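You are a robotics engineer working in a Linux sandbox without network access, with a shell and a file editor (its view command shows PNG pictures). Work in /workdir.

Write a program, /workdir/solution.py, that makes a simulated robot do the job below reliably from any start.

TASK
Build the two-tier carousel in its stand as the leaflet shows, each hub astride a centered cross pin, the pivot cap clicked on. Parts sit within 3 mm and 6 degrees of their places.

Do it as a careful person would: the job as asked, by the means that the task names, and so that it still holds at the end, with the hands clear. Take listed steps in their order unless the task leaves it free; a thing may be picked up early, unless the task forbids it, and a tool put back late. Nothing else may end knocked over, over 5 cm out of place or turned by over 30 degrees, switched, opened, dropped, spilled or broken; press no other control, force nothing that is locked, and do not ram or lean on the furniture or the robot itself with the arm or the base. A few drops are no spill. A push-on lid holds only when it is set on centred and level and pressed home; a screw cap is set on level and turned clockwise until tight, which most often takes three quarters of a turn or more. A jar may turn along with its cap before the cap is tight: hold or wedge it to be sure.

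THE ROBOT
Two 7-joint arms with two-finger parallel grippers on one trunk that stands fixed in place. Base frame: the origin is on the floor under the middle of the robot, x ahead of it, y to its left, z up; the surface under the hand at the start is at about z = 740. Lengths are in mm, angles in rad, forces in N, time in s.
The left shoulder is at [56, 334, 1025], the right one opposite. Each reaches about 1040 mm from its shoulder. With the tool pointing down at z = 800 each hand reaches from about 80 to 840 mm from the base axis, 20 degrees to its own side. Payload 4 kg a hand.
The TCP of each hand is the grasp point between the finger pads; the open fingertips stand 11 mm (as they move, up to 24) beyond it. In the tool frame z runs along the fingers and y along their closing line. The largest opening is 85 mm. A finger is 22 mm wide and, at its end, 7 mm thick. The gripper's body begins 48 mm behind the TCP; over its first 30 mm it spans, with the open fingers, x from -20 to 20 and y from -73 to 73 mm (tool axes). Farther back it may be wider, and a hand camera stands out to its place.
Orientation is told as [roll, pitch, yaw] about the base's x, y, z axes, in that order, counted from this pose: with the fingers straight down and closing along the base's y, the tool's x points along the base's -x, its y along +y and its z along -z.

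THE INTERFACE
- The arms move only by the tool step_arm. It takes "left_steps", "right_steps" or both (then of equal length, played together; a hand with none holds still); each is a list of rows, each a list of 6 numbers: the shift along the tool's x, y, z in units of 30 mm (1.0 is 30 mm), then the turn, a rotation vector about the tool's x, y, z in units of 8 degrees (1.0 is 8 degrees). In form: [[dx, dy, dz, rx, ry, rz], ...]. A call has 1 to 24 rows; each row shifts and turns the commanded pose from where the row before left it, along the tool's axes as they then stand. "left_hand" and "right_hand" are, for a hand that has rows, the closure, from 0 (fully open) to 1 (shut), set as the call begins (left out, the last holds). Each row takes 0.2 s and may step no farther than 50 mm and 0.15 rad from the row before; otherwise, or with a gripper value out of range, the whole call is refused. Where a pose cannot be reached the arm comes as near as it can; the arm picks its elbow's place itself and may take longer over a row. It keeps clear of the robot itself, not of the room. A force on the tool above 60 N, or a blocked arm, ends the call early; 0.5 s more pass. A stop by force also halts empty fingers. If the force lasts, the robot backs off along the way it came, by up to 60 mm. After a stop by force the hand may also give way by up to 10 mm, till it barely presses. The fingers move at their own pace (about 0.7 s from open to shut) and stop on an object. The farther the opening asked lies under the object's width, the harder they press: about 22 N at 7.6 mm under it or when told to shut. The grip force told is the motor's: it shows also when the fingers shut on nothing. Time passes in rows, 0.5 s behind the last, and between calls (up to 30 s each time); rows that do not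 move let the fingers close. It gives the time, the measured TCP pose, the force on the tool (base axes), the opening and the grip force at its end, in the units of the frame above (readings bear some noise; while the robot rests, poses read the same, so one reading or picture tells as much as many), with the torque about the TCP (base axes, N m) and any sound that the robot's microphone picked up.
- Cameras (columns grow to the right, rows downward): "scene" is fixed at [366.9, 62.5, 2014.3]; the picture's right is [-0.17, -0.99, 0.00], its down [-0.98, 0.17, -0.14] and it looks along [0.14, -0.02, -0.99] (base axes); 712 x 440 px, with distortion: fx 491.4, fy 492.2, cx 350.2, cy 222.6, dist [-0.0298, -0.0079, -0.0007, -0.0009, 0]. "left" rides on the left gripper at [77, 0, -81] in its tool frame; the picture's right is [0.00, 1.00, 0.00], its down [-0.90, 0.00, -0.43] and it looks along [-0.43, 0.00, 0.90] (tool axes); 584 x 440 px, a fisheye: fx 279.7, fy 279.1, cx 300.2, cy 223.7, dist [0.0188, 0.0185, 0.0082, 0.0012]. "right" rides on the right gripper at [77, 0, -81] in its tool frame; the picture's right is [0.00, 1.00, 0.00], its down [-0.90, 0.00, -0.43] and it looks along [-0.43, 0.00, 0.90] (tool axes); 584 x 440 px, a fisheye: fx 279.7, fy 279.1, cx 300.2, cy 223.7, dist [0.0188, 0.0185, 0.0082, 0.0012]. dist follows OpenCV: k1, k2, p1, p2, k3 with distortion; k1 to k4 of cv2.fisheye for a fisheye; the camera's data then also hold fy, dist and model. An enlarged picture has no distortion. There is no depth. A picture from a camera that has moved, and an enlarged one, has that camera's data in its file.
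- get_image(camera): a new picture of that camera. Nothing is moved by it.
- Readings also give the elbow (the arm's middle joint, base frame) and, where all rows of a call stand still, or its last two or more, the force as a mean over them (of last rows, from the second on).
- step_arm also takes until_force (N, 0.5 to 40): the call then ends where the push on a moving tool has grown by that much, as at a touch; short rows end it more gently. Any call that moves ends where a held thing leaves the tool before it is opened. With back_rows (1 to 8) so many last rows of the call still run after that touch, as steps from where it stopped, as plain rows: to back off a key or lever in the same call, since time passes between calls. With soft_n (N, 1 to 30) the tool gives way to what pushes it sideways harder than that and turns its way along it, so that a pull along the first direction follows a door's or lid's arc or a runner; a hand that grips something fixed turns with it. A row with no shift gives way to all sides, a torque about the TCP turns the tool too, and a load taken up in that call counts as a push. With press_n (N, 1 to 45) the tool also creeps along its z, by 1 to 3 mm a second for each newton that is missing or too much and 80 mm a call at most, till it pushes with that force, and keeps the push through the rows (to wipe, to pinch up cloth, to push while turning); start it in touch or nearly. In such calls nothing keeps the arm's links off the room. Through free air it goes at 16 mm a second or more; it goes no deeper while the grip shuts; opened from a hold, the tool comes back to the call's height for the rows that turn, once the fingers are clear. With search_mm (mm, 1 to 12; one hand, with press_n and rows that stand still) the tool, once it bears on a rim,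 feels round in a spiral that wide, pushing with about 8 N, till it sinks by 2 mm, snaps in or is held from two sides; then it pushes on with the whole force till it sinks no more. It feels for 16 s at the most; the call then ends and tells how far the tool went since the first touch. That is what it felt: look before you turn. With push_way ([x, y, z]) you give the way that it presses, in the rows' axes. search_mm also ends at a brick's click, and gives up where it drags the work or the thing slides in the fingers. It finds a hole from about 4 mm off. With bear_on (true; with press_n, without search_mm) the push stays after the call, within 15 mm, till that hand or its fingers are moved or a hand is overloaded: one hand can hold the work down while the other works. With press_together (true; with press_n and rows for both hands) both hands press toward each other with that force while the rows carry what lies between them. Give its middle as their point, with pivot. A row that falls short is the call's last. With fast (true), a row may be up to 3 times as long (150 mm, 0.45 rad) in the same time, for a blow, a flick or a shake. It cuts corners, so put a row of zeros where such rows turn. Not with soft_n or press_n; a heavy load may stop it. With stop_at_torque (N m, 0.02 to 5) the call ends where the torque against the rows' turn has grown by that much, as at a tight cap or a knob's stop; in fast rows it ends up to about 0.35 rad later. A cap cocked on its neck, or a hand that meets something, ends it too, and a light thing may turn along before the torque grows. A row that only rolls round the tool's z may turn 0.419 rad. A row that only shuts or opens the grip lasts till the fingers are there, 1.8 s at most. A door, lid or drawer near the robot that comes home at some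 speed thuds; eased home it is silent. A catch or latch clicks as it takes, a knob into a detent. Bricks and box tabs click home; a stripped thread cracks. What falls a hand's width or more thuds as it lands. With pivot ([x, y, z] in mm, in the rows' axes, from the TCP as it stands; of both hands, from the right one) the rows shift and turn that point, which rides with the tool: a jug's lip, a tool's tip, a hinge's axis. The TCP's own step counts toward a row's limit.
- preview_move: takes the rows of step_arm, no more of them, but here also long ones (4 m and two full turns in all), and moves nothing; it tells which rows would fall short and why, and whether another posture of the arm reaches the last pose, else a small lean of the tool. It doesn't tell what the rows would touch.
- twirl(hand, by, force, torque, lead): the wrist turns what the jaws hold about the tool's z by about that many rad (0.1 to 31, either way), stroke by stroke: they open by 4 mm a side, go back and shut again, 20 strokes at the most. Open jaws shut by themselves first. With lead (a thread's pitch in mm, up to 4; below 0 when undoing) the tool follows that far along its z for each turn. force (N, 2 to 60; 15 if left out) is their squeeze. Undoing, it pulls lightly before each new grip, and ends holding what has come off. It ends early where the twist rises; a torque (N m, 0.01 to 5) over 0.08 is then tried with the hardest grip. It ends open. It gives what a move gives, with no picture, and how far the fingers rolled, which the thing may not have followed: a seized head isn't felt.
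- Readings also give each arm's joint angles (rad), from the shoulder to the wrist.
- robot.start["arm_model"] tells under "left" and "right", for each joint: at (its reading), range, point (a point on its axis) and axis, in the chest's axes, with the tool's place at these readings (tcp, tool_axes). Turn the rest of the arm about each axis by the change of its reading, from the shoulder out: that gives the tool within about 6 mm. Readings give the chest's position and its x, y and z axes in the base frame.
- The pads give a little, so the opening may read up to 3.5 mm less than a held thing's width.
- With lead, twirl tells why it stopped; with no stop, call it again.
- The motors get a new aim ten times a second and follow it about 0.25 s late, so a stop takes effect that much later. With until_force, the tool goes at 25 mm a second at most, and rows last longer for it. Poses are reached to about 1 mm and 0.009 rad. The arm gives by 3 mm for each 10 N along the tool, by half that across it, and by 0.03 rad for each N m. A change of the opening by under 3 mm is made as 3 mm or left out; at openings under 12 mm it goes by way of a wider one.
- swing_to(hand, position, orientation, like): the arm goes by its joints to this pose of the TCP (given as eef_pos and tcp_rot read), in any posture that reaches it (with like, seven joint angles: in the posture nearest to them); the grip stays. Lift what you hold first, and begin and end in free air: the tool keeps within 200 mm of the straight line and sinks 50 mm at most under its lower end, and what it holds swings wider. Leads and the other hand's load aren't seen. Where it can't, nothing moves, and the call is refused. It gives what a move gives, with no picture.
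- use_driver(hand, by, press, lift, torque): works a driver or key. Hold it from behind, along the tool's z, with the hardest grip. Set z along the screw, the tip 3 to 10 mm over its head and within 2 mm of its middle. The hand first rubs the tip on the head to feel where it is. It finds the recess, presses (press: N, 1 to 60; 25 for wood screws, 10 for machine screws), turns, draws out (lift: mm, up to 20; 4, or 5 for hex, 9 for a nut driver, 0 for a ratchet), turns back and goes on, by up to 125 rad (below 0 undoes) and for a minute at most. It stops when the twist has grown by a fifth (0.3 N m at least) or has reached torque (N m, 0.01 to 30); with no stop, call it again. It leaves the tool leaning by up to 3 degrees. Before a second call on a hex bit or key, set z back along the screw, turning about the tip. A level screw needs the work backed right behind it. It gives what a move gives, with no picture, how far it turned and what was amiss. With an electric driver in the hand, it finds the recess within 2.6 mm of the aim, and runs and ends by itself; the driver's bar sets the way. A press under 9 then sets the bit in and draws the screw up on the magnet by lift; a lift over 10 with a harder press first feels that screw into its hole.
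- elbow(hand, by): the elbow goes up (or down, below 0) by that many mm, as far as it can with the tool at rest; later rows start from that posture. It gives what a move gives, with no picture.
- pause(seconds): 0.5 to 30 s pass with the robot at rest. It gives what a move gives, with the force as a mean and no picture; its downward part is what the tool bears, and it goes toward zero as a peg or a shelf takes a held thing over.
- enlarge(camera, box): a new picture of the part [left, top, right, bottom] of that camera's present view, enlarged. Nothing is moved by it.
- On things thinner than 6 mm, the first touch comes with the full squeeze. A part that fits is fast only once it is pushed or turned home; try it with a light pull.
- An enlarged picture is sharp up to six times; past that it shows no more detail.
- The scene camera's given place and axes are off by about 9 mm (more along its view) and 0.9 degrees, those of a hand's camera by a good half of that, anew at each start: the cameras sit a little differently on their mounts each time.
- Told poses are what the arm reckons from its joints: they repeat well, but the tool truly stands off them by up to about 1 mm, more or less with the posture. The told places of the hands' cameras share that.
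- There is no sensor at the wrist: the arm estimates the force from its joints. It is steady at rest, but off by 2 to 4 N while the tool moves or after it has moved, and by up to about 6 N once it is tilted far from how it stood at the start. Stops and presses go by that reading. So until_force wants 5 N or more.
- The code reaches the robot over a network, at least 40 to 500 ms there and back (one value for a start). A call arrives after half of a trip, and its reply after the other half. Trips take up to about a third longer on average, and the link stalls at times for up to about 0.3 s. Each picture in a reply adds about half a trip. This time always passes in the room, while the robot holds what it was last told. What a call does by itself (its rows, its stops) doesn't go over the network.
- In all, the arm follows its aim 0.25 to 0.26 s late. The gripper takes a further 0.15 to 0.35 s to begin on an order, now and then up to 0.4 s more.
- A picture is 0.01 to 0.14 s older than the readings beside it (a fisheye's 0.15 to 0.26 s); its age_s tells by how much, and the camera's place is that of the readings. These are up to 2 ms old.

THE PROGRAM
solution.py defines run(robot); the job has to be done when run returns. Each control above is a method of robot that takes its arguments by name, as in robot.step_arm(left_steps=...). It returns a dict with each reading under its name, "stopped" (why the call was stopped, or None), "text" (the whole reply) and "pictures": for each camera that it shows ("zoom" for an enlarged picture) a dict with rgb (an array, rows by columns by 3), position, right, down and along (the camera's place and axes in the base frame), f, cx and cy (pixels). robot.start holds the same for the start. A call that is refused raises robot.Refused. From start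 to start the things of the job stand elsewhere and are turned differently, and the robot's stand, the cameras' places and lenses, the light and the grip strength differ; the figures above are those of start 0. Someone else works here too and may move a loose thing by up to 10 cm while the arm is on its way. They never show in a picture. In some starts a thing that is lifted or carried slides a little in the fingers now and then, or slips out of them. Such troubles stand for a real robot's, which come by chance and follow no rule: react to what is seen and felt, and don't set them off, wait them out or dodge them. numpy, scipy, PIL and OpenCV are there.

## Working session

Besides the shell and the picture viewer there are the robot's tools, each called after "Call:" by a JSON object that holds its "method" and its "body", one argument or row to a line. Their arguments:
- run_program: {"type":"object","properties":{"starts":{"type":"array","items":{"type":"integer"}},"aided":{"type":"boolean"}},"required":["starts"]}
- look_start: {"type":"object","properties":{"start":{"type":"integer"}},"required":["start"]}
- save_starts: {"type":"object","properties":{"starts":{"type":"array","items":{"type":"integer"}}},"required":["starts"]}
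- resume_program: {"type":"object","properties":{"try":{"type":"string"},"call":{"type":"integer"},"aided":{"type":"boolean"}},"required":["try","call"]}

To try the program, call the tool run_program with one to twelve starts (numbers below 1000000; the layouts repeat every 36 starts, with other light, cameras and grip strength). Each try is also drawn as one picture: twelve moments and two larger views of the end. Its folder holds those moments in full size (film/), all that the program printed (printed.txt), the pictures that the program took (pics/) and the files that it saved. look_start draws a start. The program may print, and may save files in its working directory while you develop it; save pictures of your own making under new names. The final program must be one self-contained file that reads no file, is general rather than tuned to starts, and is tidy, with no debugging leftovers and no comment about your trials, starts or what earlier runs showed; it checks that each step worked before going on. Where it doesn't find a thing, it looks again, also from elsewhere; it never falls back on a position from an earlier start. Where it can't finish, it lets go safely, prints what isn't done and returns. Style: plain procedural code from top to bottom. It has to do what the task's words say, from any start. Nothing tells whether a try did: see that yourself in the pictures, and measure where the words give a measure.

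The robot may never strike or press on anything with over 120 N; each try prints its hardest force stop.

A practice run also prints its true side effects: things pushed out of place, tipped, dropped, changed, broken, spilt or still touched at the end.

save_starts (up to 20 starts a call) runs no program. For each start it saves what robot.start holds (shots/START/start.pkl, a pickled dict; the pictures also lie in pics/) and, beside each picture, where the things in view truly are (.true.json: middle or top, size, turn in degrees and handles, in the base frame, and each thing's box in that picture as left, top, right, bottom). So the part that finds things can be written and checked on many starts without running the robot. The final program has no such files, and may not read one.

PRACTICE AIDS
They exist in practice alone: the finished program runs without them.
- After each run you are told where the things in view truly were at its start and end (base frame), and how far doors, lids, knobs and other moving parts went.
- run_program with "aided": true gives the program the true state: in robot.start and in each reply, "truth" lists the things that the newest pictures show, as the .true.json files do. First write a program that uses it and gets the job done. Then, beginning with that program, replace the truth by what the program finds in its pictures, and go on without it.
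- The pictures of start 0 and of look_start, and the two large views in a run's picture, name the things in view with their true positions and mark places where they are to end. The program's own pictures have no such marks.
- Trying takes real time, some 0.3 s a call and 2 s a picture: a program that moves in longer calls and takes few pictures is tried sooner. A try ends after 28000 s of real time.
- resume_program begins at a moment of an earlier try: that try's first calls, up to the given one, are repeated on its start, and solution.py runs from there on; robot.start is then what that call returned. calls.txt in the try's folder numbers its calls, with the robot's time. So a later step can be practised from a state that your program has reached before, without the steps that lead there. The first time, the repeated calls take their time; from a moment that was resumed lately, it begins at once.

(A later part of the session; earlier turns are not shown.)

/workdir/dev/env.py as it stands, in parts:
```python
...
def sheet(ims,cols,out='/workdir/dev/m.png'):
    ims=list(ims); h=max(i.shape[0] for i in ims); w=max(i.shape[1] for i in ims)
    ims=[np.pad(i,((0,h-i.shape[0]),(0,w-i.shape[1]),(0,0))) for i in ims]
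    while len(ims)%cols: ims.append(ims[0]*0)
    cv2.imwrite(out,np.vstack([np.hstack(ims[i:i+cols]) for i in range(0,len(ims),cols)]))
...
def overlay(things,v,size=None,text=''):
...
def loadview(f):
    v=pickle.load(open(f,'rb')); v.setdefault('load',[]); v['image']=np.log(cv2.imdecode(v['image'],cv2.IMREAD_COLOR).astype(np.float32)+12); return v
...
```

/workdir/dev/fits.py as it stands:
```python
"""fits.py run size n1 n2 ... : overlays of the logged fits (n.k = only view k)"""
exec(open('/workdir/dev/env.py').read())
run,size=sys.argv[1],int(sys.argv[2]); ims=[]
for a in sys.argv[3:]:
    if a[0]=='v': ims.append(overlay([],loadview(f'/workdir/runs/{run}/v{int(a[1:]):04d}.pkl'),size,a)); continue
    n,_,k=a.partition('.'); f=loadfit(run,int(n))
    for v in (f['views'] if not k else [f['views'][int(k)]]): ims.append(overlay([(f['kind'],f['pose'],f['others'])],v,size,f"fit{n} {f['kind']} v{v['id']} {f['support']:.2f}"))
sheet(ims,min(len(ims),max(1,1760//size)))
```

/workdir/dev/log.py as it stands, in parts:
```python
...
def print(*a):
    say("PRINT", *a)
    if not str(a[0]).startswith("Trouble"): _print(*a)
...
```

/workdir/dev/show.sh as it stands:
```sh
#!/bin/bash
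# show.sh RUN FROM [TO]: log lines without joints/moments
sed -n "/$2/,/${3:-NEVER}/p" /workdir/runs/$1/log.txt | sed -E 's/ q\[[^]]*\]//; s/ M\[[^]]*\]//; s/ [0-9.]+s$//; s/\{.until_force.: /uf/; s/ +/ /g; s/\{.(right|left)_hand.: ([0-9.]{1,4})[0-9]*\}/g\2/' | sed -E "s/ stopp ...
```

```bash
cd /workdir && dev/show.sh 021_start10 "===== partition 1" | head -120
```

```text
===== partition 1
>> recover
>> fetch partition 1
>> hover partition 1
 #415 t579 step_ l n1 g0.75 p[473.7, -58.2, 912.7] F[0.0, 2.7, -0.3] w20.5 
 #416 t582 swing l n0 p[440.7, -42.7, 954.9] F[-0.1, 3.3, -1.7] w20.5 
 #417 t584 swing l n0 p[544.1, 156.0, 1015.1] F[0.1, 3.6, -1.0] w20.5 
 #418 t588 swing l n0 p[822.2, 379.2, 857.1] F[2.5, 2.6, -0.8] w20.5 
 #419 t589 step_ l n2 p[781.5, 382.6, 869.4] F[0.4, 2.8, -2.1] w20.5 
 #420 t590 step_ l n2 p[779.5, 352.7, 869.9] F[-0.1, 3.0, -2.6] w20.5 
 #423 t592 step_ l n3 p[784.8, 412.6, 870.0] F[2.2, 4.2, -1.6] w20.5 
 #426 t595 step_ l n3 p[821.7, 379.1, 857.5] F[-2.2, 1.5, -1.0] w20.5 
 fit129 partition v[422, 425] s=0.62 d=[-0.82 0.36 0.03 -0.04 -0.11 0.05] [783.81 382.47 771.11] rpy [ 0.05 0.16 174.67]
 #427 t597 step_ l n5 uf7} p[821.1, 379.5, 832.4] F[0.5, 1.9, -2.2] w20.5 
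 fit130 partition v[429] s=0.69 d=[ 0.21 -0.34 -0.06 0.01 -0. -0.06] [784.01 382.13 771.04] rpy [ 0.04 0.16 174.61]
 #430 t600 step_ l n8 uf8} p[821.5, 379.3, 802.3] F[-0.3, 1.2, -0.9] w20.5 
 fit131 partition v[432] s=0.66 d=[ 0.29 -0.09 -0.03 0.01 0.01 -0.02] [784.3 382.04 771.01] rpy [ 0.03 0.15 174.59]
 #433 t603 step_ l n1 g1.0 p[821.7, 379.2, 802.7] F[0.0, 0.9, -1.0] w5.3 
 #434 t605 step_ l n7 uf15} p[821.1, 379.9, 829.1] F[0.9, 2.4, -2.2] w4.8 
 #435 t606 step_ l n4 p[821.5, 379.3, 883.6] F[1.2, 1.8, -2.2] w4.8 
SNAPSHOT partition1_held call 435
>> present left
 #436 t609 swing l n0 p[719.3, 154.0, 1012.4] F[1.9, 1.5, -1.8] w4.8 
 #437 t611 swing l n0 p[653.8, -44.9, 964.1] F[1.0, 2.5, -0.1] w4.8 
 #438 t612 swing l n0 p[618.1, -120.2, 951.6] F[-0.2, 0.1, -2.7] w4.8 
>> feed left
 #439 t613 step_ l n1 uf10} p[618.5, -119.9, 949.5] F[-0.1, 0.6, -2.8] w4.8 
 #440 t614 step_ l n2 p[606.4, -147.2, 948.9] F[-2.5, 0.4, -1.3] w4.8 
 #443 t616 step_ l n3 p[630.0, -93.1, 949.9] F[1.1, 1.5, -1.5] w4.8 
 fit132 partition INHAND v[445] s=0.36 d=[ 0. -0.09 -0. 0. -0. -0.03] [-44.25 -0.11 21.41] rpy [-179.99 14.32 -179.97]
 fit133 tray v[442, 445] s=0.42 d=[-0.7 0.98 -0.04 -0. 0.19 -0.06] [510.31 -72.82 847.16] rpy [ 0.03 0.26 -23.42]
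 #446 t619 step_ l n2 p[618.8, -119.2, 941.0] F[-0.9, 2.8, -1.9] w4.8 
>> enter left 22.2
 #447 t621 step_ l n3 uf8} p[617.6, -119.8, 931.8] F[-0.8, 2.6, -1.2] w4.8 
 #449 t624 step_ l n7 uf7} p[617.3, -119.8, 923.7] F[-0.9, 2.1, -1.3] w4.8 
 fit134 partition INHAND v[451] s=0.22 d=[ 0. 0.17 0. 0.02 -0. -0.02] [-44.25 0.05 21.41] rpy [-179.97 14.32 -179.95]
 fit135 tray v[451] s=0.28 d=[-0.59 0.04 -0.02 0.03 -0.05 -0.03] [509.78 -72.55 847.14] rpy [ 0.07 0.22 -23.45]
 #452 t627 step_ l n3 uf10} p[617.9, -120.0, 915.4] F[0.6, 2.0, 1.7] w4.8 
 #453 t629 step_ l n4 uf7} p[617.9, -119.5, 910.2] F[-0.1, 1.9, 1.6] w4.8 
 fit136 partition INHAND v[455] s=0.27 d=[-0. 0.64 -0. -0.08 0. 0.4 ] [-44.25 0.78 21.41] rpy [179.83 14.32 179.62]
 fit137 tray v[455] s=0.34 d=[-0.31 0.24 0.08 0.04 -0.08 -0.02] [510.11 -72.48 847.24] rpy [ 0.07 0.19 -23.44]
 #456 t632 step_ l n1 g0.75 p[617.6, -119.4, 907.2] F[-0.1, 2.8, -1.5] w20.7 
>> misfit left partition 1
 #457 t634 step_ l n11 uf10} p[606.9, -115.3, 959.9] F[-0.4, 0.9, -1.5] w20.7 
 #458 t635 step_ l n2 p[588.1, -160.5, 958.5] F[1.2, 0.5, -2.3] w20.7 
 #461 t638 step_ l n4 p[626.5, -68.4, 958.8] F[-1.3, 2.9, -0.8] w20.7 
 #464 t640 step_ l n2 p[607.1, -114.5, 959.0] F[-0.6, 1.6, -2.0] w20.7 
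 fit138 tray v[460, 463] s=0.37 d=[ 0.46 -0.42 0.32 0.57 -0.02 0.05] [510.36 -73.05 847.56] rpy [ 0.64 0.17 -23.4 ]
 fit139 partition v[460, 463] s=0.47 d=[-6.18 1.04 -0.68 -1.84 -2.99 1.28] [ 588.57 -108.61 878.34] rpy [ -2.45 -3.44 158.09]
 fit140 partition v[460, 463] s=0.38 d=[ -6.32 2.63 -11.64 -2.19 -2.89 -0.43] [ 587.92 -109.96 886.64] rpy [ -2.82 -3.07 156.26]
RESULT partition 1 6.41 [-6.41 1.22 2.25 -1.76 -3.32 1.39]
>> regrasp left partition 1
 #465 t643 step_ l n10 uf8} p[623.5, -124.4, 913.6] F[-1.5, 0.7, -1.2] w20.7 
 #466 t644 step_ l n2 uf8} p[625.1, -124.4, 907.9] F[-0.9, 0.6, -1.6] w20.7 
 #468 t647 step_ l n1 g1.0 p[624.9, -124.3, 908.3] F[0.8, 3.1, -1.9] w5.3 
>> feed left
 #469 t649 step_ l n6 uf7} p[621.6, -122.6, 909.5] F[2.5, 0.6, -0.5] w4.8 TOUCH6
 fit141 partition INHAND v[471] s=0.16 d=[ 0. 0.03 0. 0. -0. 0.01] [-44.51 0.04 21.77] rpy [-180. 14.32 179.99]
 fit142 tray v[471] s=0.39 d=[-3.02 0.37 0.05 0.36 0.05 0.22] [507.74 -71.52 847.62] rpy [ 1. 0.21 -23.18]
 #472 t651 step_ l n1 g0.75 p[621.2, -122.6, 907.9] F[0.3, 1.8, -1.6] w20.7 
>> misfit left partition 1
 #473 t654 step_ l n11 uf10} p[609.9, -117.8, 959.0] F[-2.4, 2.2, -3.5] w20.7 
 #474 t655 step_ l n2 p[589.5, -163.8, 957.6] F[0.7, 3.2, 0.0] w20.7 
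 #477 t658 step_ l n4 p[629.3, -71.6, 957.8] F[-1.6, 2.6, -1.5] w20.7 
 #480 t660 step_ l n2 p[609.3, -116.7, 957.9] F[-0.1, 2.3, -2.8] w20.7 
 fit143 tray v[476, 479] s=0.36 d=[ 1.34 -0.31 -0.23 -0.08 -0.01 -0.24] [508.85 -72.32 847.38] rpy [ 0.92 0.21 -23.42]
 fit144 partition v[476, 479] s=0.52 d=[-0.09 -0.74 0.87 -0.1 -3.72 0.72] [ 587.91 -107.5 878.83] rpy [ -0.95 -4.73 157.47]
 fit145 partition v[476, 479] s=0.38 d=[ -6.48 1.66 -13.2 -0.48 -2.98 -0.36] [ 586.88 -108.59 884.83] rpy [ -1.39 -3.2 156.28]
RESULT partition 1 7.01 [-7.01 0.35 2.97 0. -4.54 0.81]
>> regrasp left partition 1
 #481 t664 step_ l n10 uf8} p[624.0, -123.1, 914.4] F[0.9, 0.8, -1.7] w20.7 
 #482 t664 step_ l n2 uf8} p[624.7, -123.7, 907.8] F[1.0, 0.8, -0.2] w20.7 
 #484 t667 step_ l n1 g1.0 p[624.7, -123.6, 907.9] F[1.1, 0.7, 0.1] w5.3 
>> feed left
 #485 t669 step_ l n7 uf7} p[621.0, -122.4, 911.3] F[1.3, 0.2, -1.7] w4.8 TOUCH7
 fit146 partition INHAND v[487] s=0.14 d=[-0. 0.06 0. 0. -0. 0.03] [-44.46 0.08 22.08] rpy [180. 14.32 179.96]
 fit147 tray v[487] s=0.42 d=[-2.65 0.33 -0.31 -0.38 0.27 0.26] [506.55 -70.96 847.08] rpy [ 0.54 0.47 -23.15]
 #488 t671 step_ l n1 g0.75 p[621.7, -122.2, 911.4] F[0.5, 0.6, -1.9] w20.7 
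>> misfit left partition 1
 #489 t674 step_ l n11 uf10} p[609.0, -117.4, 962.7] F[0.2, 1.2, -1.3] w20.7 
 #490 t675 step_ l n2 p[589.0, -162.9, 962.6] F[0.1, 3.5, -1.3] w20.7 
 #493 t678 step_ l n4 p[628.9, -71.7, 963.0] F[1.0, 1.7, -0.9] w20.7 
 #496 t680 step_ l n2 p[609.2, -116.6, 962.5] F[-0.3, 2.3, -3.6] w20.7 
 fit148 tray v[492, 495] s=0.34 d=[ 0.32 -0.15 -0.11 0.21 -0.07 -0.37] [506.78 -71.23 846.97] rpy [ 0.75 0.4 -23.53]
 fit149 partition v[492, 495] s=0.38 d=[-0.49 -0.31 -0.87 -0.06 0.47 0.21] [ 587.62 -107.5 878.19] rpy [ -0.77 0.14 156.26]
 fit150 partition v[492, 495] s=0.40 d=[-7.43 3.36 -5.3 -1.35 -2.91 -0.92] [ 585.11 -109.64 892.01] rpy [ -2.07 -3.33 155.63]
RESULT partition 1 8.98 [-8.98 0.57 3.05 -0.03 0.54 -0.21]
>> regrasp left partition 1
 #497 t683 step_ l n9 uf8} p[620.6, -123.3, 919.7] F[0.5, 2.9, -1.0] w20.7 
 #498 t684 step_ l n2 uf8} p[622.3, -123.1, 913.3] F[-0.3, 1.0, -2.4] w20.7 
 #500 t686 step_ l n1 g1.0 p[622.9, -123.8, 913.7] F[0.8, 0.7, -2.2] w4.8 
>> feed left
 #501 t688 step_ l n6 uf7} p[620.4, -122.5, 914.6] F[-0.8, 0.6, 1.5] w4.8 TOUCH5
 fit151 partition INHAND v[503] s=0.30 d=[-0. 0.08 -0. -0. -0. 0.05] [-45.8 0.11 24.94] rpy [179.98 14.32 179.95]
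 fit152 tray v[503] s=0.45 d=[-2.44 0.25 0.18 -0.2 -0.39 -0.21] [504.64 -70.02 847.17] rpy [ 0.55 0.01 -23.74]
 #504 t691 step_ l n1 g0.75 p[620.1, -122.8, 913.3] F[-0.7, 0.2, 0.4] w20.7 
>> misfit left partition 1
 #505 t693 step_ l n11 uf10} p[604.9, -115.8, 961.6] F[0.4, 2.0, -2.5] w20.7 
 #506 t694 step_ l n2 p[584.4, -162.0, 960.6] F[1.3, 0.7, -1.8] w20.7 
 #509 t697 step_ l n4 p[625.3, -71.3, 960.8] F[0.4, 2.9, -1.1] w20.7 
 #512 t699 step_ l n2 p[605.8, -115.5, 961.4] F[0.3, 2.4, -1.3] w20.7 
 fit153 tray v[508, 511] s=0.36 d=[ 0.74 0.02 -0.26 0.03 0.44 -0.13] [505.33 -70.3 846.91] rpy [ 0.58 0.45 -23.86]
 fit154 partition v[508, 511] s=0.33 d=[ 3.2 -0.65 -0.29 0.03 -0.1 0.36] [ 585.4 -106.3 875.34] rpy [ -0.48 1.92 156.27]
 fit155 partition v[508, 511] s=0.25 d=[-0.75 -0.22 -0.36 -0.02 0.27 0.12] [ 578.88 -103.16 896.91] rpy [ -0.6 -0.19 156.26]
RESULT partition 1 8.16 [-8.16 0.23 0.32 0.1 2.38 0.15]
>> regrasp left partition 1
 #513 t703 step_ l n10 uf8} p[617.0, -120.6, 917.7] F[-0.8, 3.2, -1.3] w20.7 
 #514 t704 step_ l n2 uf8} p[618.6, -120.7, 911.5] F[0.5, 2.7, 0.8] w20.7 
 #516 t706 step_ l n1 g1.0 p[618.6, -120.9, 911.9] F[0.6, 2.5, 0.8] w5.3 
>> feed left
 #517 t708 step_ l n5 uf7} p[615.4, -120.0, 912.9] F[0.0, 2.6, -2.3] w4.8 TOUCH5
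 fit156 partition INHAND v[519] s=0.17 d=[ 0. 0.1 0. -0. 0. 0.04] [-45.19 0.13 24.93] rpy [179.98 14.32 179.95]
 fit157 tray v[519] s=0.44 d=[-4.27 0.14 0.21 -0.05 -0.6 -0.11] [501.49 -68.45 847.15] rpy [ 0.53 -0.15 -23.97]
 #520 t711 step_ l n1 g0.75 p[615.6, -120.1, 912.8] F[-0.8, 1.4, -1.4] w20.7 
>> misfit left partition 1
 #521 t713 step_ l n10 uf10} p[602.6, -113.4, 960.2] F[1.0, 2.8, -1.8] w20.7 
 #522 t715 step_ l n3 p[581.6, -158.7, 960.7] F[-1.6, 3.0, -1.5] w20.7 
 #525 t717 step_ l n5 p[622.6, -68.1, 960.3] F[1.2, 0.7, -1.0] w20.7 
 #528 t720 step_ l n2 p[602.0, -113.3, 959.2] F[-0.6, 2.0, -1.1] w20.7 
 fit158 tray v[524, 527] s=0.36 d=[ 0.26 0.06 -0.17 -0.07 0.46 -0.05] [501.75 -68.49 846.99] rpy [ 0.46 0.31 -24.02]
```

```bash
cd /workdir && python3 dev/fits.py 021_start10 584 139 138.0 144 v455
```

```text
(no output)
```

View /workdir/dev/m.png

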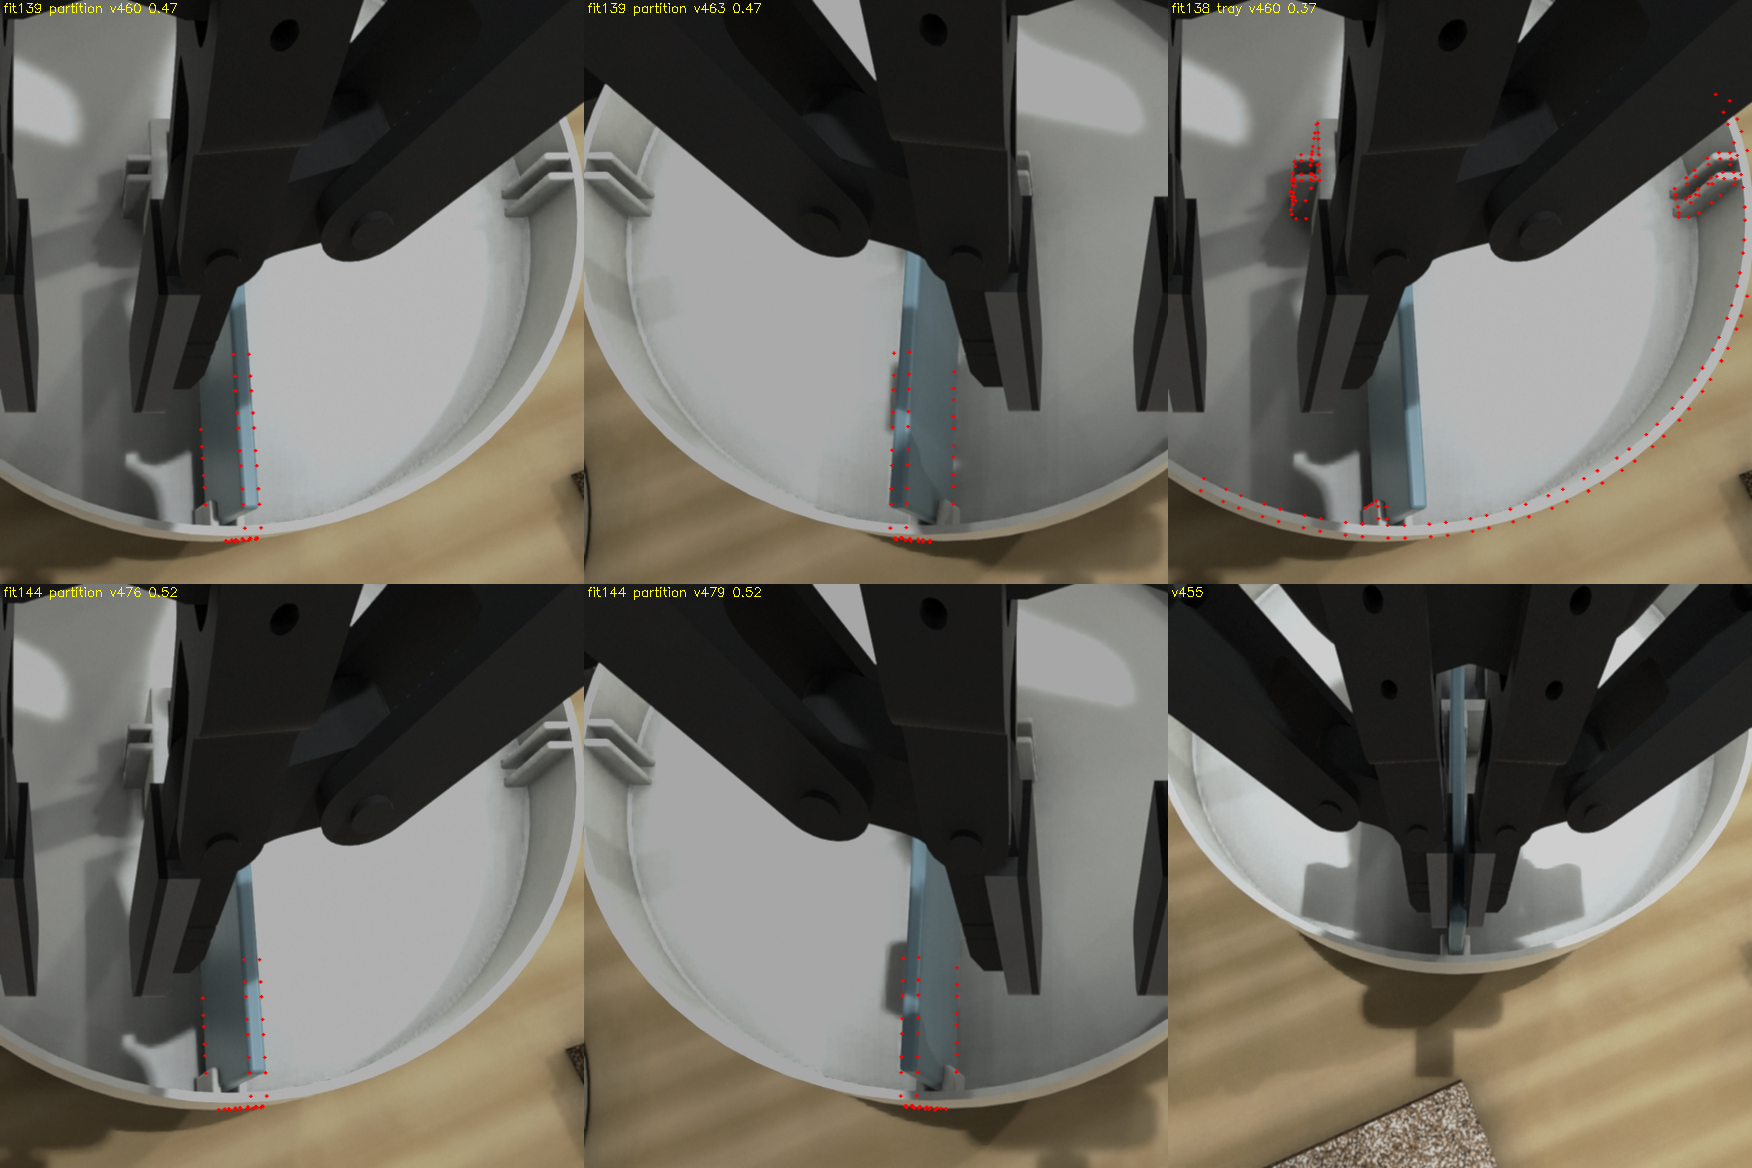

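```bash
cd /workdir && dev/show.sh 021_start15 "===== pin 1" | head -90
```

```text
===== pin 1
>> recover
>> fetch pin 1
>> hover pin 1
 #186 t268 step_ r n1 g0.74 p[363.3, -19.3, 954.7] F[0.4, -0.1, 1.4] w22.0 
 #187 t271 swing r n0 p[339.0, -45.0, 1015.2] F[-0.9, -1.7, 2.3] w22.0 
 #188 t273 swing r n0 p[437.0, -116.7, 997.3] F[-0.1, 0.1, 0.5] w22.0 
 #189 t276 swing r n0 p[629.1, -382.0, 846.4] F[-1.4, 0.5, -0.6] w22.0 
 #190 t277 step_ r n2 p[659.2, -379.6, 846.1] F[-0.9, 1.0, -0.2] w22.0 
 #193 t279 step_ r n3 p[599.0, -383.5, 847.1] F[0.6, 0.0, 1.6] w22.0 
 #196 t281 step_ r n2 p[629.0, -381.8, 846.2] F[-0.9, -0.6, -1.2] w22.0 
 fit52 pin v[192, 195] s=0.60 d=[ 0.47 -0.78 -0.21 -0.06 -0. -0.01] [ 630.81 -397.24 774.75] rpy [89.95 -0. 3.97]
 #197 t283 step_ r n6 uf7} p[629.6, -381.8, 821.5] F[0.0, 0.0, 0.2] w22.0 
 fit53 pin v[199] s=0.63 d=[-0.06 0.1 -0. -0.03 -0. -0.02] [ 630.75 -397.14 774.75] rpy [89.92 -0. 3.94]
 #200 t286 step_ r n8 uf8} p[629.9, -382.0, 791.8] F[1.4, 0.0, 2.1] w22.0 
 fit54 pin v[202] s=0.66 d=[-0.09 -0.1 0.31 0.02 0. 0.01] [ 630.66 -397.24 775.06] rpy [89.94 -0. 3.95]
 #203 t289 step_ r n1 g1.0 p[629.9, -382.0, 791.7] F[1.4, -0.2, 1.9] w6.0 
 #204 t291 step_ r n7 uf15} p[630.0, -381.5, 816.9] F[-1.3, 0.3, -1.4] w6.0 
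 #205 t292 step_ r n3 p[629.7, -381.6, 854.1] F[-0.4, 0.3, -0.3] w6.0 
 #206 t294 step_ r n5 g0.88 p[629.9, -382.4, 880.0] F[-0.3, 0.2, -0.6] w10.0 
DROP pin 1 from 63
TROUBLE in fetch the pin 1 was dropped
SNAPSHOT trouble2 call 206
PRINT Trouble: the pin 1 was dropped.
>> recover
>> fetch pin 1
>> hover pin 1
 #207 t296 step_ r n1 g0.74 p[629.8, -382.5, 879.5] F[-0.5, 0.2, -0.7] w22.0 
 #208 t297 swing r n0 p[630.3, -382.0, 846.9] F[0.1, 0.0, 0.1] w22.0 
 #209 t298 step_ r n2 p[659.2, -380.8, 845.9] F[-1.5, 0.6, -0.7] w22.0 
 #212 t300 step_ r n3 p[599.6, -384.4, 846.9] F[0.5, 0.2, 0.5] w22.0 
 #215 t303 step_ r n2 p[629.7, -382.5, 846.4] F[-0.9, -0.8, 0.1] w22.0 
 fit55 pin v[211, 214] s=0.35 d=[ 0.84 7.37 -4.39 8.99 0.33 0.29] [ 631.5 -389.87 770.67] rpy [98.93 -0.31 4.22]
 fit56 pin v[211, 214] s=0.35 d=[ 0.84 7.37 -4.39 8.99 0.33 0.29] [ 631.5 -389.87 770.67] rpy [98.93 -0.31 4.22]
 fit57 pin v[211, 214] s=0.36 d=[ 0.28 7.91 -2.87 9.63 1.75 2.21] [ 630.94 -389.33 772.19] rpy [99.73 -0.27 13.02]
 fit58 pin v[211, 214] s=0.37 d=[-2.66 4.65 -2.21 4.52 -0.22 0.12] [ 628. -392.59 772.85] rpy [94.47 -0.01 -2.8 ]
 fit59 pin v[211, 214] s=0.25 d=[ 1.54 -0.21 0.11 0.78 0.29 -0. ] [ 632.26 -397.61 787.17] rpy [90.74 0.24 3.95]
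 fit60 pin v[211, 214] s=0.25 d=[ 3.21 -0.43 -0.05 0.09 0.5 -0.84] [ 633.98 -397.69 787.01] rpy [90.12 0.48 9.99]
 fit61 pin v[211, 214] s=0.26 d=[ 0.35 -0.84 -0.58 -0.63 0.09 0.1 ] [ 631.03 -397.95 786.48] rpy [89.31 0.05 -2.83]
 fit62 pin v[211, 214] s=0.32 d=[-1.23 1.86 -0.59 -0.45 0.14 0.72] [ 629.4 -395.48 762.47] rpy [89.5 0.17 4.67]
 fit63 pin v[211, 214] s=0.35 d=[-2.33 0.28 -0.68 0.69 0.48 -0.94] [ 628.23 -396.82 762.38] rpy [90.7 0.36 9.89]
 fit64 pin v[211, 214] s=0.29 d=[ 1.02 2.6 -1.32 -0.51 -0.11 -0.89] [ 631.7 -394.75 761.74] rpy [89.44 -0.15 -3.81]
 fit65 pin v[211, 214] s=0.40 d=[ 2.98 9.85 -0.7 9.67 0.12 3.67] [ 633.66 -387.89 777.31] rpy [104.73 -0.85 7.56]
 fit66 pin v[211, 214] s=0.39 d=[-4.35 1.81 -5.21 7.74 1.65 -2.52] [ 626.39 -395.84 772.82] rpy [102.99 0.04 8.28]
 fit67 pin v[211, 214] s=0.38 d=[-1.1 3.02 -5.42 10.41 -0.19 -0.51] [ 629.55 -394.76 772.59] rpy [105.49 0.68 -3.34]
 fit68 pin v[211, 214] s=0.27 d=[ 1.85 0.11 -0.27 -0.09 0.09 0.22] [ 632.52 -397.13 777.79] rpy [84.7 0.1 4.18]
 fit69 pin v[211, 214] s=0.25 d=[ 1.17 0.43 -0.47 -0.2 -0.01 -0.16] [ 631.83 -396.8 777.58] rpy [84.6 0.34 10.66]
 fit70 pin v[211, 214] s=0.26 d=[-0.24 -0.64 0.13 0.39 -0.02 0.08] [ 630.42 -397.9 778.19] rpy [85.18 -0.31 -2.84]
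 fit71 pin v[211, 214] s=0.32 d=[-0.96 0.9 -0.62 0.05 -0.35 0.79] [ 629.66 -396.35 780.44] rpy [104.29 -0.36 4.75]
 fit72 pin v[211, 214] s=0.35 d=[ 3.28 1.29 -1.8 3.24 0.57 0.89] [ 634. -396.29 779.25] rpy [107.52 -0.92 11.59]
 fit73 pin v[211, 214] s=0.43 d=[ 7.94 4.04 -6.3 4.72 -1.35 4.61] [ 638.48 -393.7 774.74] rpy [108.96 -0.46 1.78]
 fit74 pin v[211, 214] s=0.24 d=[ 1.91 -1.48 -1. -0.63 -0.15 -0.65] [ 632.56 -398.66 780.06] rpy [74.98 -0.11 3.3 ]
 fit75 pin v[211, 214] s=0.22 d=[ 0.52 -0.69 0.63 1.12 0.18 -0.2 ] [ 631.2 -398.04 781.69] rpy [76.78 0.83 10.57]
 fit76 pin v[211, 214] s=0.25 d=[ 0.28 -0.4 -0.12 -0.55 0.25 0.53] [ 630.97 -397.58 780.94] rpy [75.08 -0.64 -2.32]
 fit77 pin v[211, 214] s=0.37 d=[-0.46 -1.15 0.08 0.07 -0.1 0.4 ] [ 630.21 -398.39 769.14] rpy [104.33 -0.1 4.35]
 fit78 pin v[211, 214] s=0.37 d=[ 0.59 0.85 0.66 -0.23 0.28 -1.07] [ 631.22 -396.41 769.71] rpy [104.05 -0.53 9.69]
 fit79 pin v[211, 214] s=0.35 d=[-0.48 0.2 -0.47 0.34 0.22 -0.53] [ 630.15 -397. 768.59] rpy [104.56 1.08 -3.38]
 fit80 pin v[211, 214] s=0.20 d=[-0.49 2.74 -0.07 0.19 -0.11 -0.39] [ 630.18 -394.48 768.99] rpy [75.8 -0.12 3.56]
 fit81 pin v[211, 214] s=0.21 d=[-0.76 1.54 -0.95 -0.54 0.02 0.24] [ 629.9 -395.75 768.11] rpy [75.12 0.98 10.99]
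 fit82 pin v[211, 214] s=0.34 d=[-1.37 6.96 -5.05 4.19 -0.18 -0.23] [ 629.31 -389.84 764.02] rpy [79.85 -0.82 -3.14]
>> hover pin 1
 #216 t312 swing r n0 p[638.1, -384.5, 850.7] F[-1.0, 0.2, -0.7] w22.0 
 #217 t313 step_ r n2 p[668.2, -384.1, 850.2] F[-1.5, 0.1, 2.3] w22.0 
 #220 t316 step_ r n3 p[607.4, -385.9, 850.0] F[0.3, 1.1, -0.8] w22.0 
 #223 t318 step_ r n2 p[638.0, -385.3, 850.4] F[-0.1, -0.7, 0.1] w22.0 
 fit83 pin v[219, 222] s=0.42 d=[ 0.02 -0.24 0.77 -0.49 -0.07 0.1 ] [ 638.51 -393.94 775.51] rpy [108.47 -0.51 1.88]
 fit84 pin v[219, 222] s=0.42 d=[ 0.02 -0.24 0.77 -0.49 -0.07 0.1 ] [ 638.51 -393.94 775.51] rpy [108.47 -0.51 1.88]
 fit85 pin v[219, 222] s=0.38 d=[-0.17 1.32 -1.02 0.93 0.75 -1.2 ] [ 638.31 -392.38 773.72] rpy [109.81 -2.07 7.04]
 fit86 pin v[219, 222] s=0.36 d=[ 0.64 0.13 0.04 0.92 0.36 -0.9 ] [ 639.13 -393.58 774.77] rpy [109.78 2.21 -5.59]
 fit87 pin v[219, 222] s=0.38 d=[-0.31 3.72 -2.41 0.95 0.89 -1.77] [ 638.36 -390.19 784.33] rpy [109.93 0.41 0.01]
 fit88 pin v[219, 222] s=0.41 d=[-0.67 5.06 -1.32 2.17 2.52 -4.16] [ 638.32 -389.11 785.4 ] rpy [111.22 -0.42 4.06]
 fit89 pin v[219, 222] s=0.33 d=[ 2.27 3.8 -1.43 0.52 0.47 -0.44] [ 640.85 -390.01 785.31] rpy [109.37 2.28 -5.15]
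 fit90 pin v[219, 222] s=0.38 d=[-0.13 2.13 -0.57 -1.07 -0.24 0.44] [ 638.41 -391.8 762.17] rpy [107.88 -0.67 2.23]
 fit91 pin v[219, 222] s=0.37 d=[ 1.87 1.5 0.18 -0.03 -0.51 0.37] [ 640.46 -392.21 762.92] rpy [108.68 -3.19 8.66]
 fit92 pin v[219, 222] s=0.35 d=[-0.89 0.83 -0.69 -0.17 0.12 0.08] [ 637.56 -392.91 762.05] rpy [108.71 1.88 -4.65]
 fit93 pin v[219, 222] s=0.36 d=[ 1.96 1.13 -0.32 -0.24 -0.05 0.18] [ 640.44 -392.56 777.42] rpy [113.88 -0.51 1.96]
 fit94 pin v[219, 222] s=0.37 d=[-0.92 0.26 0.07 0.14 0.01 -0.03] [ 637.56 -393.45 777.81] rpy [114.08 -2.99 8.14]
 fit95 pin v[219, 222] s=0.37 d=[ 0.79 1.88 -0.39 1.04 -0.56 0.76] [ 639.24 -391.88 777.35] rpy [115.12 1.58 -3.83]
 fit96 pin v[219, 222] s=0.39 d=[-0.29 -0.46 0.06 1.18 0.19 -0.47] [ 638.2 -394.23 777.8 ] rpy [104.99 -0.3 1.3 ]
 fit97 pin v[219, 222] s=0.38 d=[-1.44 0.3 -0.01 2.43 0.34 -0.01] [ 637.06 -393.53 777.72] rpy [106.09 -2.41 8.26]
 fit98 pin v[219, 222] s=0.35 d=[-2.57 2.89 -1.16 0.44 -0.06 -0.26] [ 635.91 -390.83 776.57] rpy [104.19 1.45 -5.06]
 fit99 pin v[219, 222] s=0.40 d=[ 0.09 -0.13 0.07 0.18 -0.64 0.7 ] [ 638.51 -393.85 780.81] rpy [123.45 -1.11 2.47]
 fit100 pin v[219, 222] s=0.42 d=[-2.08 1.24 0.34 -0.26 0.44 -0.67] [ 636.45 -392.44 781.07] rpy [122.89 -3.01 7.29]
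 fit101 pin v[219, 222] s=0.42 d=[-3.33 -0.95 -0.78 -0.43 -1. 0.84] [ 635.05 -394.61 779.96] rpy [122.83 1.53 -3.56]
 fit102 pin v[219, 222] s=0.38 d=[ 6.36 7.09 -2.35 3.55 0.89 -0.7 ] [ 644.93 -386.99 778.38] rpy [98.21 0.33 1.07]
 fit103 pin v[219, 222] s=0.36 d=[ 0.73 0.84 -2.57 12.02 1.71 1.48] [ 639.41 -394.11 778.03] rpy [106.63 -2.05 9.56]
 fit104 pin v[219, 222] s=0.38 d=[ 0.39 9.7 -4.78 8.14 -0.31 -4.95] [ 638.8 -384.85 775.9 ] rpy [102.71 1.67 -9.71]
 fit105 pin v[219, 222] s=0.39 d=[ 0.9 -0.56 -0.22 0.78 0. -0.04] [ 639.38 -394.18 768.52] rpy [124.07 -0.49 1.73]
 fit106 pin v[219, 222] s=0.39 d=[ 1.06 0.73 -0.31 -0.41 -0.48 0.33] [ 639.59 -393.01 768.42] rpy [122.62 -3.89 8.3 ]
 fit107 pin v[219, 222] s=0.39 d=[-1.83 1.84 -0.35 -0.43 -0.28 0.51] [ 636.68 -391.91 768.39] rpy [122.78 2.25 -3.9 ]
```

```bash
cd /workdir && dev/show.sh 021_start9 "===== pole" | head -70
```

```text
===== pole
>> recover
>> fetch pole
>> hover pole
 #97 t170 step_ r n1 g0.54 p[630.6, -484.3, 1040.0] F[0.6, -0.5, -0.8] w39.5 
 #98 t175 swing r n0 p[650.4, -457.2, 910.2] F[-0.9, 0.8, 0.1] w39.5 
 #99 t179 swing r n0 p[668.3, -445.4, 845.2] F[-0.7, 0.3, 0.3] w39.5 
 #100 t180 step_ r n2 p[697.8, -445.6, 852.5] F[-0.3, 1.1, 0.2] w39.5 
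 #103 t183 step_ r n3 p[639.4, -445.7, 838.9] F[-0.3, 1.6, 0.7] w39.5 
 #106 t186 step_ r n2 p[667.9, -446.5, 846.4] F[-0.6, 1.4, 2.1] w39.5 
 fit1 pole v[102, 105] s=0.52 d=[ 0.07 -0.01 0.03 0.2 0.08 0.17] [ 670.81 -325.22 781.36] rpy [90.32 0.1 0.24]
 #107 t189 step_ r n6 uf7} p[668.6, -445.4, 819.9] F[-0.5, 1.1, 1.0] w39.5 
 fit2 pole v[109] s=0.44 d=[-0.03 0.06 0.04 -0. 0. -0.06] [ 670.79 -325.16 781.4 ] rpy [90.31 0.11 0.18]
 #110 t193 step_ r n8 uf8} p[668.5, -445.3, 790.5] F[0.7, 2.3, 0.8] w39.5 
 fit3 pole v[112] s=0.47 d=[ 0.18 0.02 0.04 -0.01 0. -0.01] [ 670.98 -325.13 781.43] rpy [90.31 0.11 0.17]
 #113 t196 step_ r n1 g0.89 p[668.6, -445.2, 790.9] F[0.6, 2.2, 0.8] w18.8 
 #114 t198 step_ r n7 uf15} p[668.9, -445.8, 816.1] F[-0.2, 3.0, -1.1] w18.8 
 #115 t200 step_ r n2 p[668.8, -446.0, 841.5] F[0.3, 0.7, -1.1] w18.8 
 #116 t201 step_ r n5 g0.73 p[668.7, -445.6, 866.9] F[0.1, 1.4, 0.2] w22.1 
DROP pole from 51
TROUBLE in fetch the pole was dropped
SNAPSHOT trouble1 call 116
PRINT Trouble: the pole was dropped.
>> recover
>> fetch pole
>> hover pole
 #117 t207 step_ r n1 g0.54 p[668.7, -445.6, 866.7] F[0.2, 1.5, 0.2] w39.2 
 #118 t208 swing r n0 p[668.6, -445.9, 845.7] F[1.1, 0.9, 0.2] w39.2 
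 #119 t210 step_ r n2 p[697.6, -445.7, 853.2] F[0.7, 2.1, 1.3] w39.2 
 #122 t213 step_ r n3 p[640.3, -445.1, 837.6] F[0.3, 0.2, 2.1] w39.2 
 #125 t217 step_ r n2 p[668.6, -446.4, 846.2] F[-0.2, 3.3, -0.3] w39.2 
 fit4 pole v[121, 124] s=0.40 d=[-19.38 -7.58 -3.5 -2.72 2.19 6.5 ] [ 649.89 -332.83 777.26] rpy [87.72 2.45 6.62]
 fit5 pole v[121, 124] s=0.36 d=[-18.11 -2.67 -3.96 -3.61 5.7 6.67] [ 651.1 -327.93 776.62] rpy [ -33.69 86.47 -116.76]
 fit6 pole v[121, 124] s=0.23 d=[-4.11 -0.93 -0.64 -0.65 -0.06 -1.24] [ 667.2 -326.06 780.62] rpy [88.93 71.66 -2.09]
 fit7 pole v[121, 124] s=0.22 d=[-2.04 1.81 0.52 0.29 0.06 -1.12] [ 669.24 -323.33 782.03] rpy [91.12 57.46 -0.01]
 fit8 pole v[121, 124] s=0.24 d=[-3.06 -0.7 -0.55 0.51 -0.21 -2.01] [ 668.44 -325.84 781.02] rpy [91.12 42.87 -1.08]
 fit9 pole v[121, 124] s=0.20 d=[-1.75 0.52 0.12 0.32 -0.58 1.14] [ 668.93 -324.62 781.63] rpy [90.7 28.17 1.65]
 fit10 pole v[121, 124] s=0.38 d=[-18.87 -9.73 -5.02 -7.22 -9.8 6.17] [ 650.66 -335.06 774.39] rpy [82.55 4.97 5.13]
 fit11 pole v[121, 124] s=0.40 d=[-19.38 -7.58 -3.5 -2.72 2.19 6.5 ] [ 649.89 -332.83 777.26] rpy [87.72 2.45 6.62]
 fit12 pole v[121, 124] s=0.23 d=[ 0.56 0.44 -0.19 -0.5 -0.24 1.21] [ 671.23 -324.7 781.11] rpy [ 89.8 -14.45 1.43]
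 fit13 pole v[121, 124] s=0.25 d=[ 1.78 -1.39 -0.25 0.2 0.23 -0.77] [ 672.96 -326.52 781.23] rpy [ 90.57 -28.31 -0.87]
 fit14 pole v[121, 124] s=0.23 d=[ 0.25 -0.49 -0.04 -0.75 -0.49 0.81] [ 671.02 -325.63 781.19] rpy [ 89.38 -43.34 1.41]
 fit15 pole v[121, 124] s=0.24 d=[ 2.08 -1.27 -0.57 1.05 0.38 -0.21] [ 673.12 -326.41 781.14] rpy [ 92.49 -56.78 -2.13]
 fit16 pole v[121, 124] s=0.23 d=[-2.6 0.46 0.12 0.12 0.5 -2.43] [ 669.01 -324.68 781.58] rpy [ 91.29 -71.01 -3.48]
 fit17 pole v[121, 124] s=0.37 d=[-17.97 -4.96 -3.77 -2.89 -0.34 7.07] [ 651.17 -330.23 776.9 ] rpy [ 57.03 -85.22 40.11]
 fit18 pole v[121, 124] s=0.39 d=[-17.51 -5.93 2.57 -1.61 3.86 6.84] [ 650.89 -331.56 771.68] rpy [88.94 4.06 6.96]
 fit19 pole v[121, 124] s=0.24 d=[-3.07 0.77 -0.12 -0.07 -0.28 -0.32] [ 667.95 -324.35 789.29] rpy [90.24 -0.17 -0.15]
 fit20 pole v[121, 124] s=0.23 d=[-2.75 -0.25 -0.62 0.96 -0.8 -0.33] [ 668.15 -325.59 793.06] rpy [91.27 -0.69 -0.16]
TROUBLE in hover the pole is not where it was
SNAPSHOT trouble2 call 125
PRINT Trouble: the pole is not where it was.
>> refind pole
>> search
 #126 t226 swing r n0 p[647.2, -429.7, 913.9] F[0.8, 0.1, -1.4] w39.2 
 #127 t230 swing r n0 p[617.3, -441.4, 1034.8] F[0.0, -0.5, -0.9] w39.2 
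REFOUND pole [ 669.15 -560.99 769.66] rpy [ 90.01 0.02 -173.01]
>> recover
>> fetch pole
>> hover pole
 #182 t271 swing r n0 p[631.4, -450.3, 910.0] F[-0.7, -0.9, -0.5] w39.2 
 #183 t275 swing r n0 p[656.8, -442.2, 842.3] F[-1.4, -1.5, 0.8] w39.2 
 #184 t276 step_ r n2 p[627.0, -445.9, 845.3] F[-1.4, -1.2, -0.7] w39.2 
 #187 t279 step_ r n3 p[686.0, -438.5, 837.4] F[-2.7, -2.0, -0.6] w39.2 
 #190 t283 step_ r n2 p[656.8, -442.8, 841.8] F[-0.4, -1.1, 0.8] w39.2 
 fit21 pole v[186, 189] s=0.27 d=[-1.42 -1.38 -0.86 -0.59 0.01 -1.08] [ 667.45 -562.41 768.96] rpy [ 90.6 -0.06 -174.09]
 fit22 pole v[186, 189] s=0.22 d=[ 2.59 -0.89 0.83 0.26 -0.31 -0.01] [ 671.74 -561.88 770.43] rpy [ 86.79 86.3 -176.23]
 fit23 pole v[186, 189] s=0.18 d=[-1.67 -0.95 -0.4 0.42 0.07 -1.79] [ 667.02 -561.99 769.15] rpy [ 88.7 71.6 -176.03]
 fit24 pole v[186, 189] s=0.21 d=[ 2.88 -1.7 -0.11 -0.74 -0.52 0.69] [ 672.21 -562.67 769.76] rpy [ 91.53 57.72 -171.04]
 fit25 pole v[186, 189] s=0.21 d=[-0.59 0.72 0.66 0.5 0.64 -0.74] [ 668.37 -560.3 770.17] rpy [ 89.24 42.41 -174.27]
 fit26 pole v[186, 189] s=0.25 d=[-0.96 -1.14 0.13 -0.65 0.05 0.23] [ 668.26 -562.12 769.95] rpy [ 90.74 28.53 -172.43]
```

```bash
cd /workdir && python3 - <<'E'
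exec(open('/workdir/dev/env.py').read())
import glob
ims=[]
for run,ids in (('021_start15',(192,211,214,219)),('021_start9',(102,121,124,129))):
    for i in ids:
        f=f'/workdir/runs/{run}/v{i:04d}.pkl'
        try: v=loadview(f)
        except Exception as e: print(e); continue
        ims.append(overlay([],v,440,f'{run} {i}'))
sheet(ims,4)
E
ls runs/021_start15 | grep ^v | sed -n '60,110p' | tr '\n' ' '; grep -n -A3 -e ">> search" -e REFOUND runs/021_start15/log.txt | cut -c1-150 | head -30
```

```text
v0211.pkl v0214.pkl v0219.pkl v0222.pkl v0226.pkl v0230.pkl v0231.pkl v0232.pkl v0233.pkl v0234.pkl v0235.pkl v0236.pkl v0237.pkl v0238.pkl v0239.pkl v0240.pkl v0241.pkl v0242.pkl v0243.pkl v0244.pkl v0245.pkl v0246.pkl v0247.pkl v0248.pkl v0249.pkl v0250.pkl v0251.pkl v0252.pkl 331:>> search
332-  #228 t332 swing r n0  p[640.0, -393.7, 1040.2] F[1.9, -0.2, 0.0] M[-0.1, 0.14, -0.11] w22.0 q[-0.09  0.69  0.04  0.88 -0.02  1.57  0.12]  
333-  #229 pause miss [ 0.42 -0.07  0.2  -0.17  0.11 -0.09] F [2.0, -0.1, 0.1]
334:REFOUND pin 1 [ 802.62 -186.56  762.96] rpy [90.02  0.    2.2 ]
335->> recover
336->> fetch pin 1
337->> hover pin 1
```

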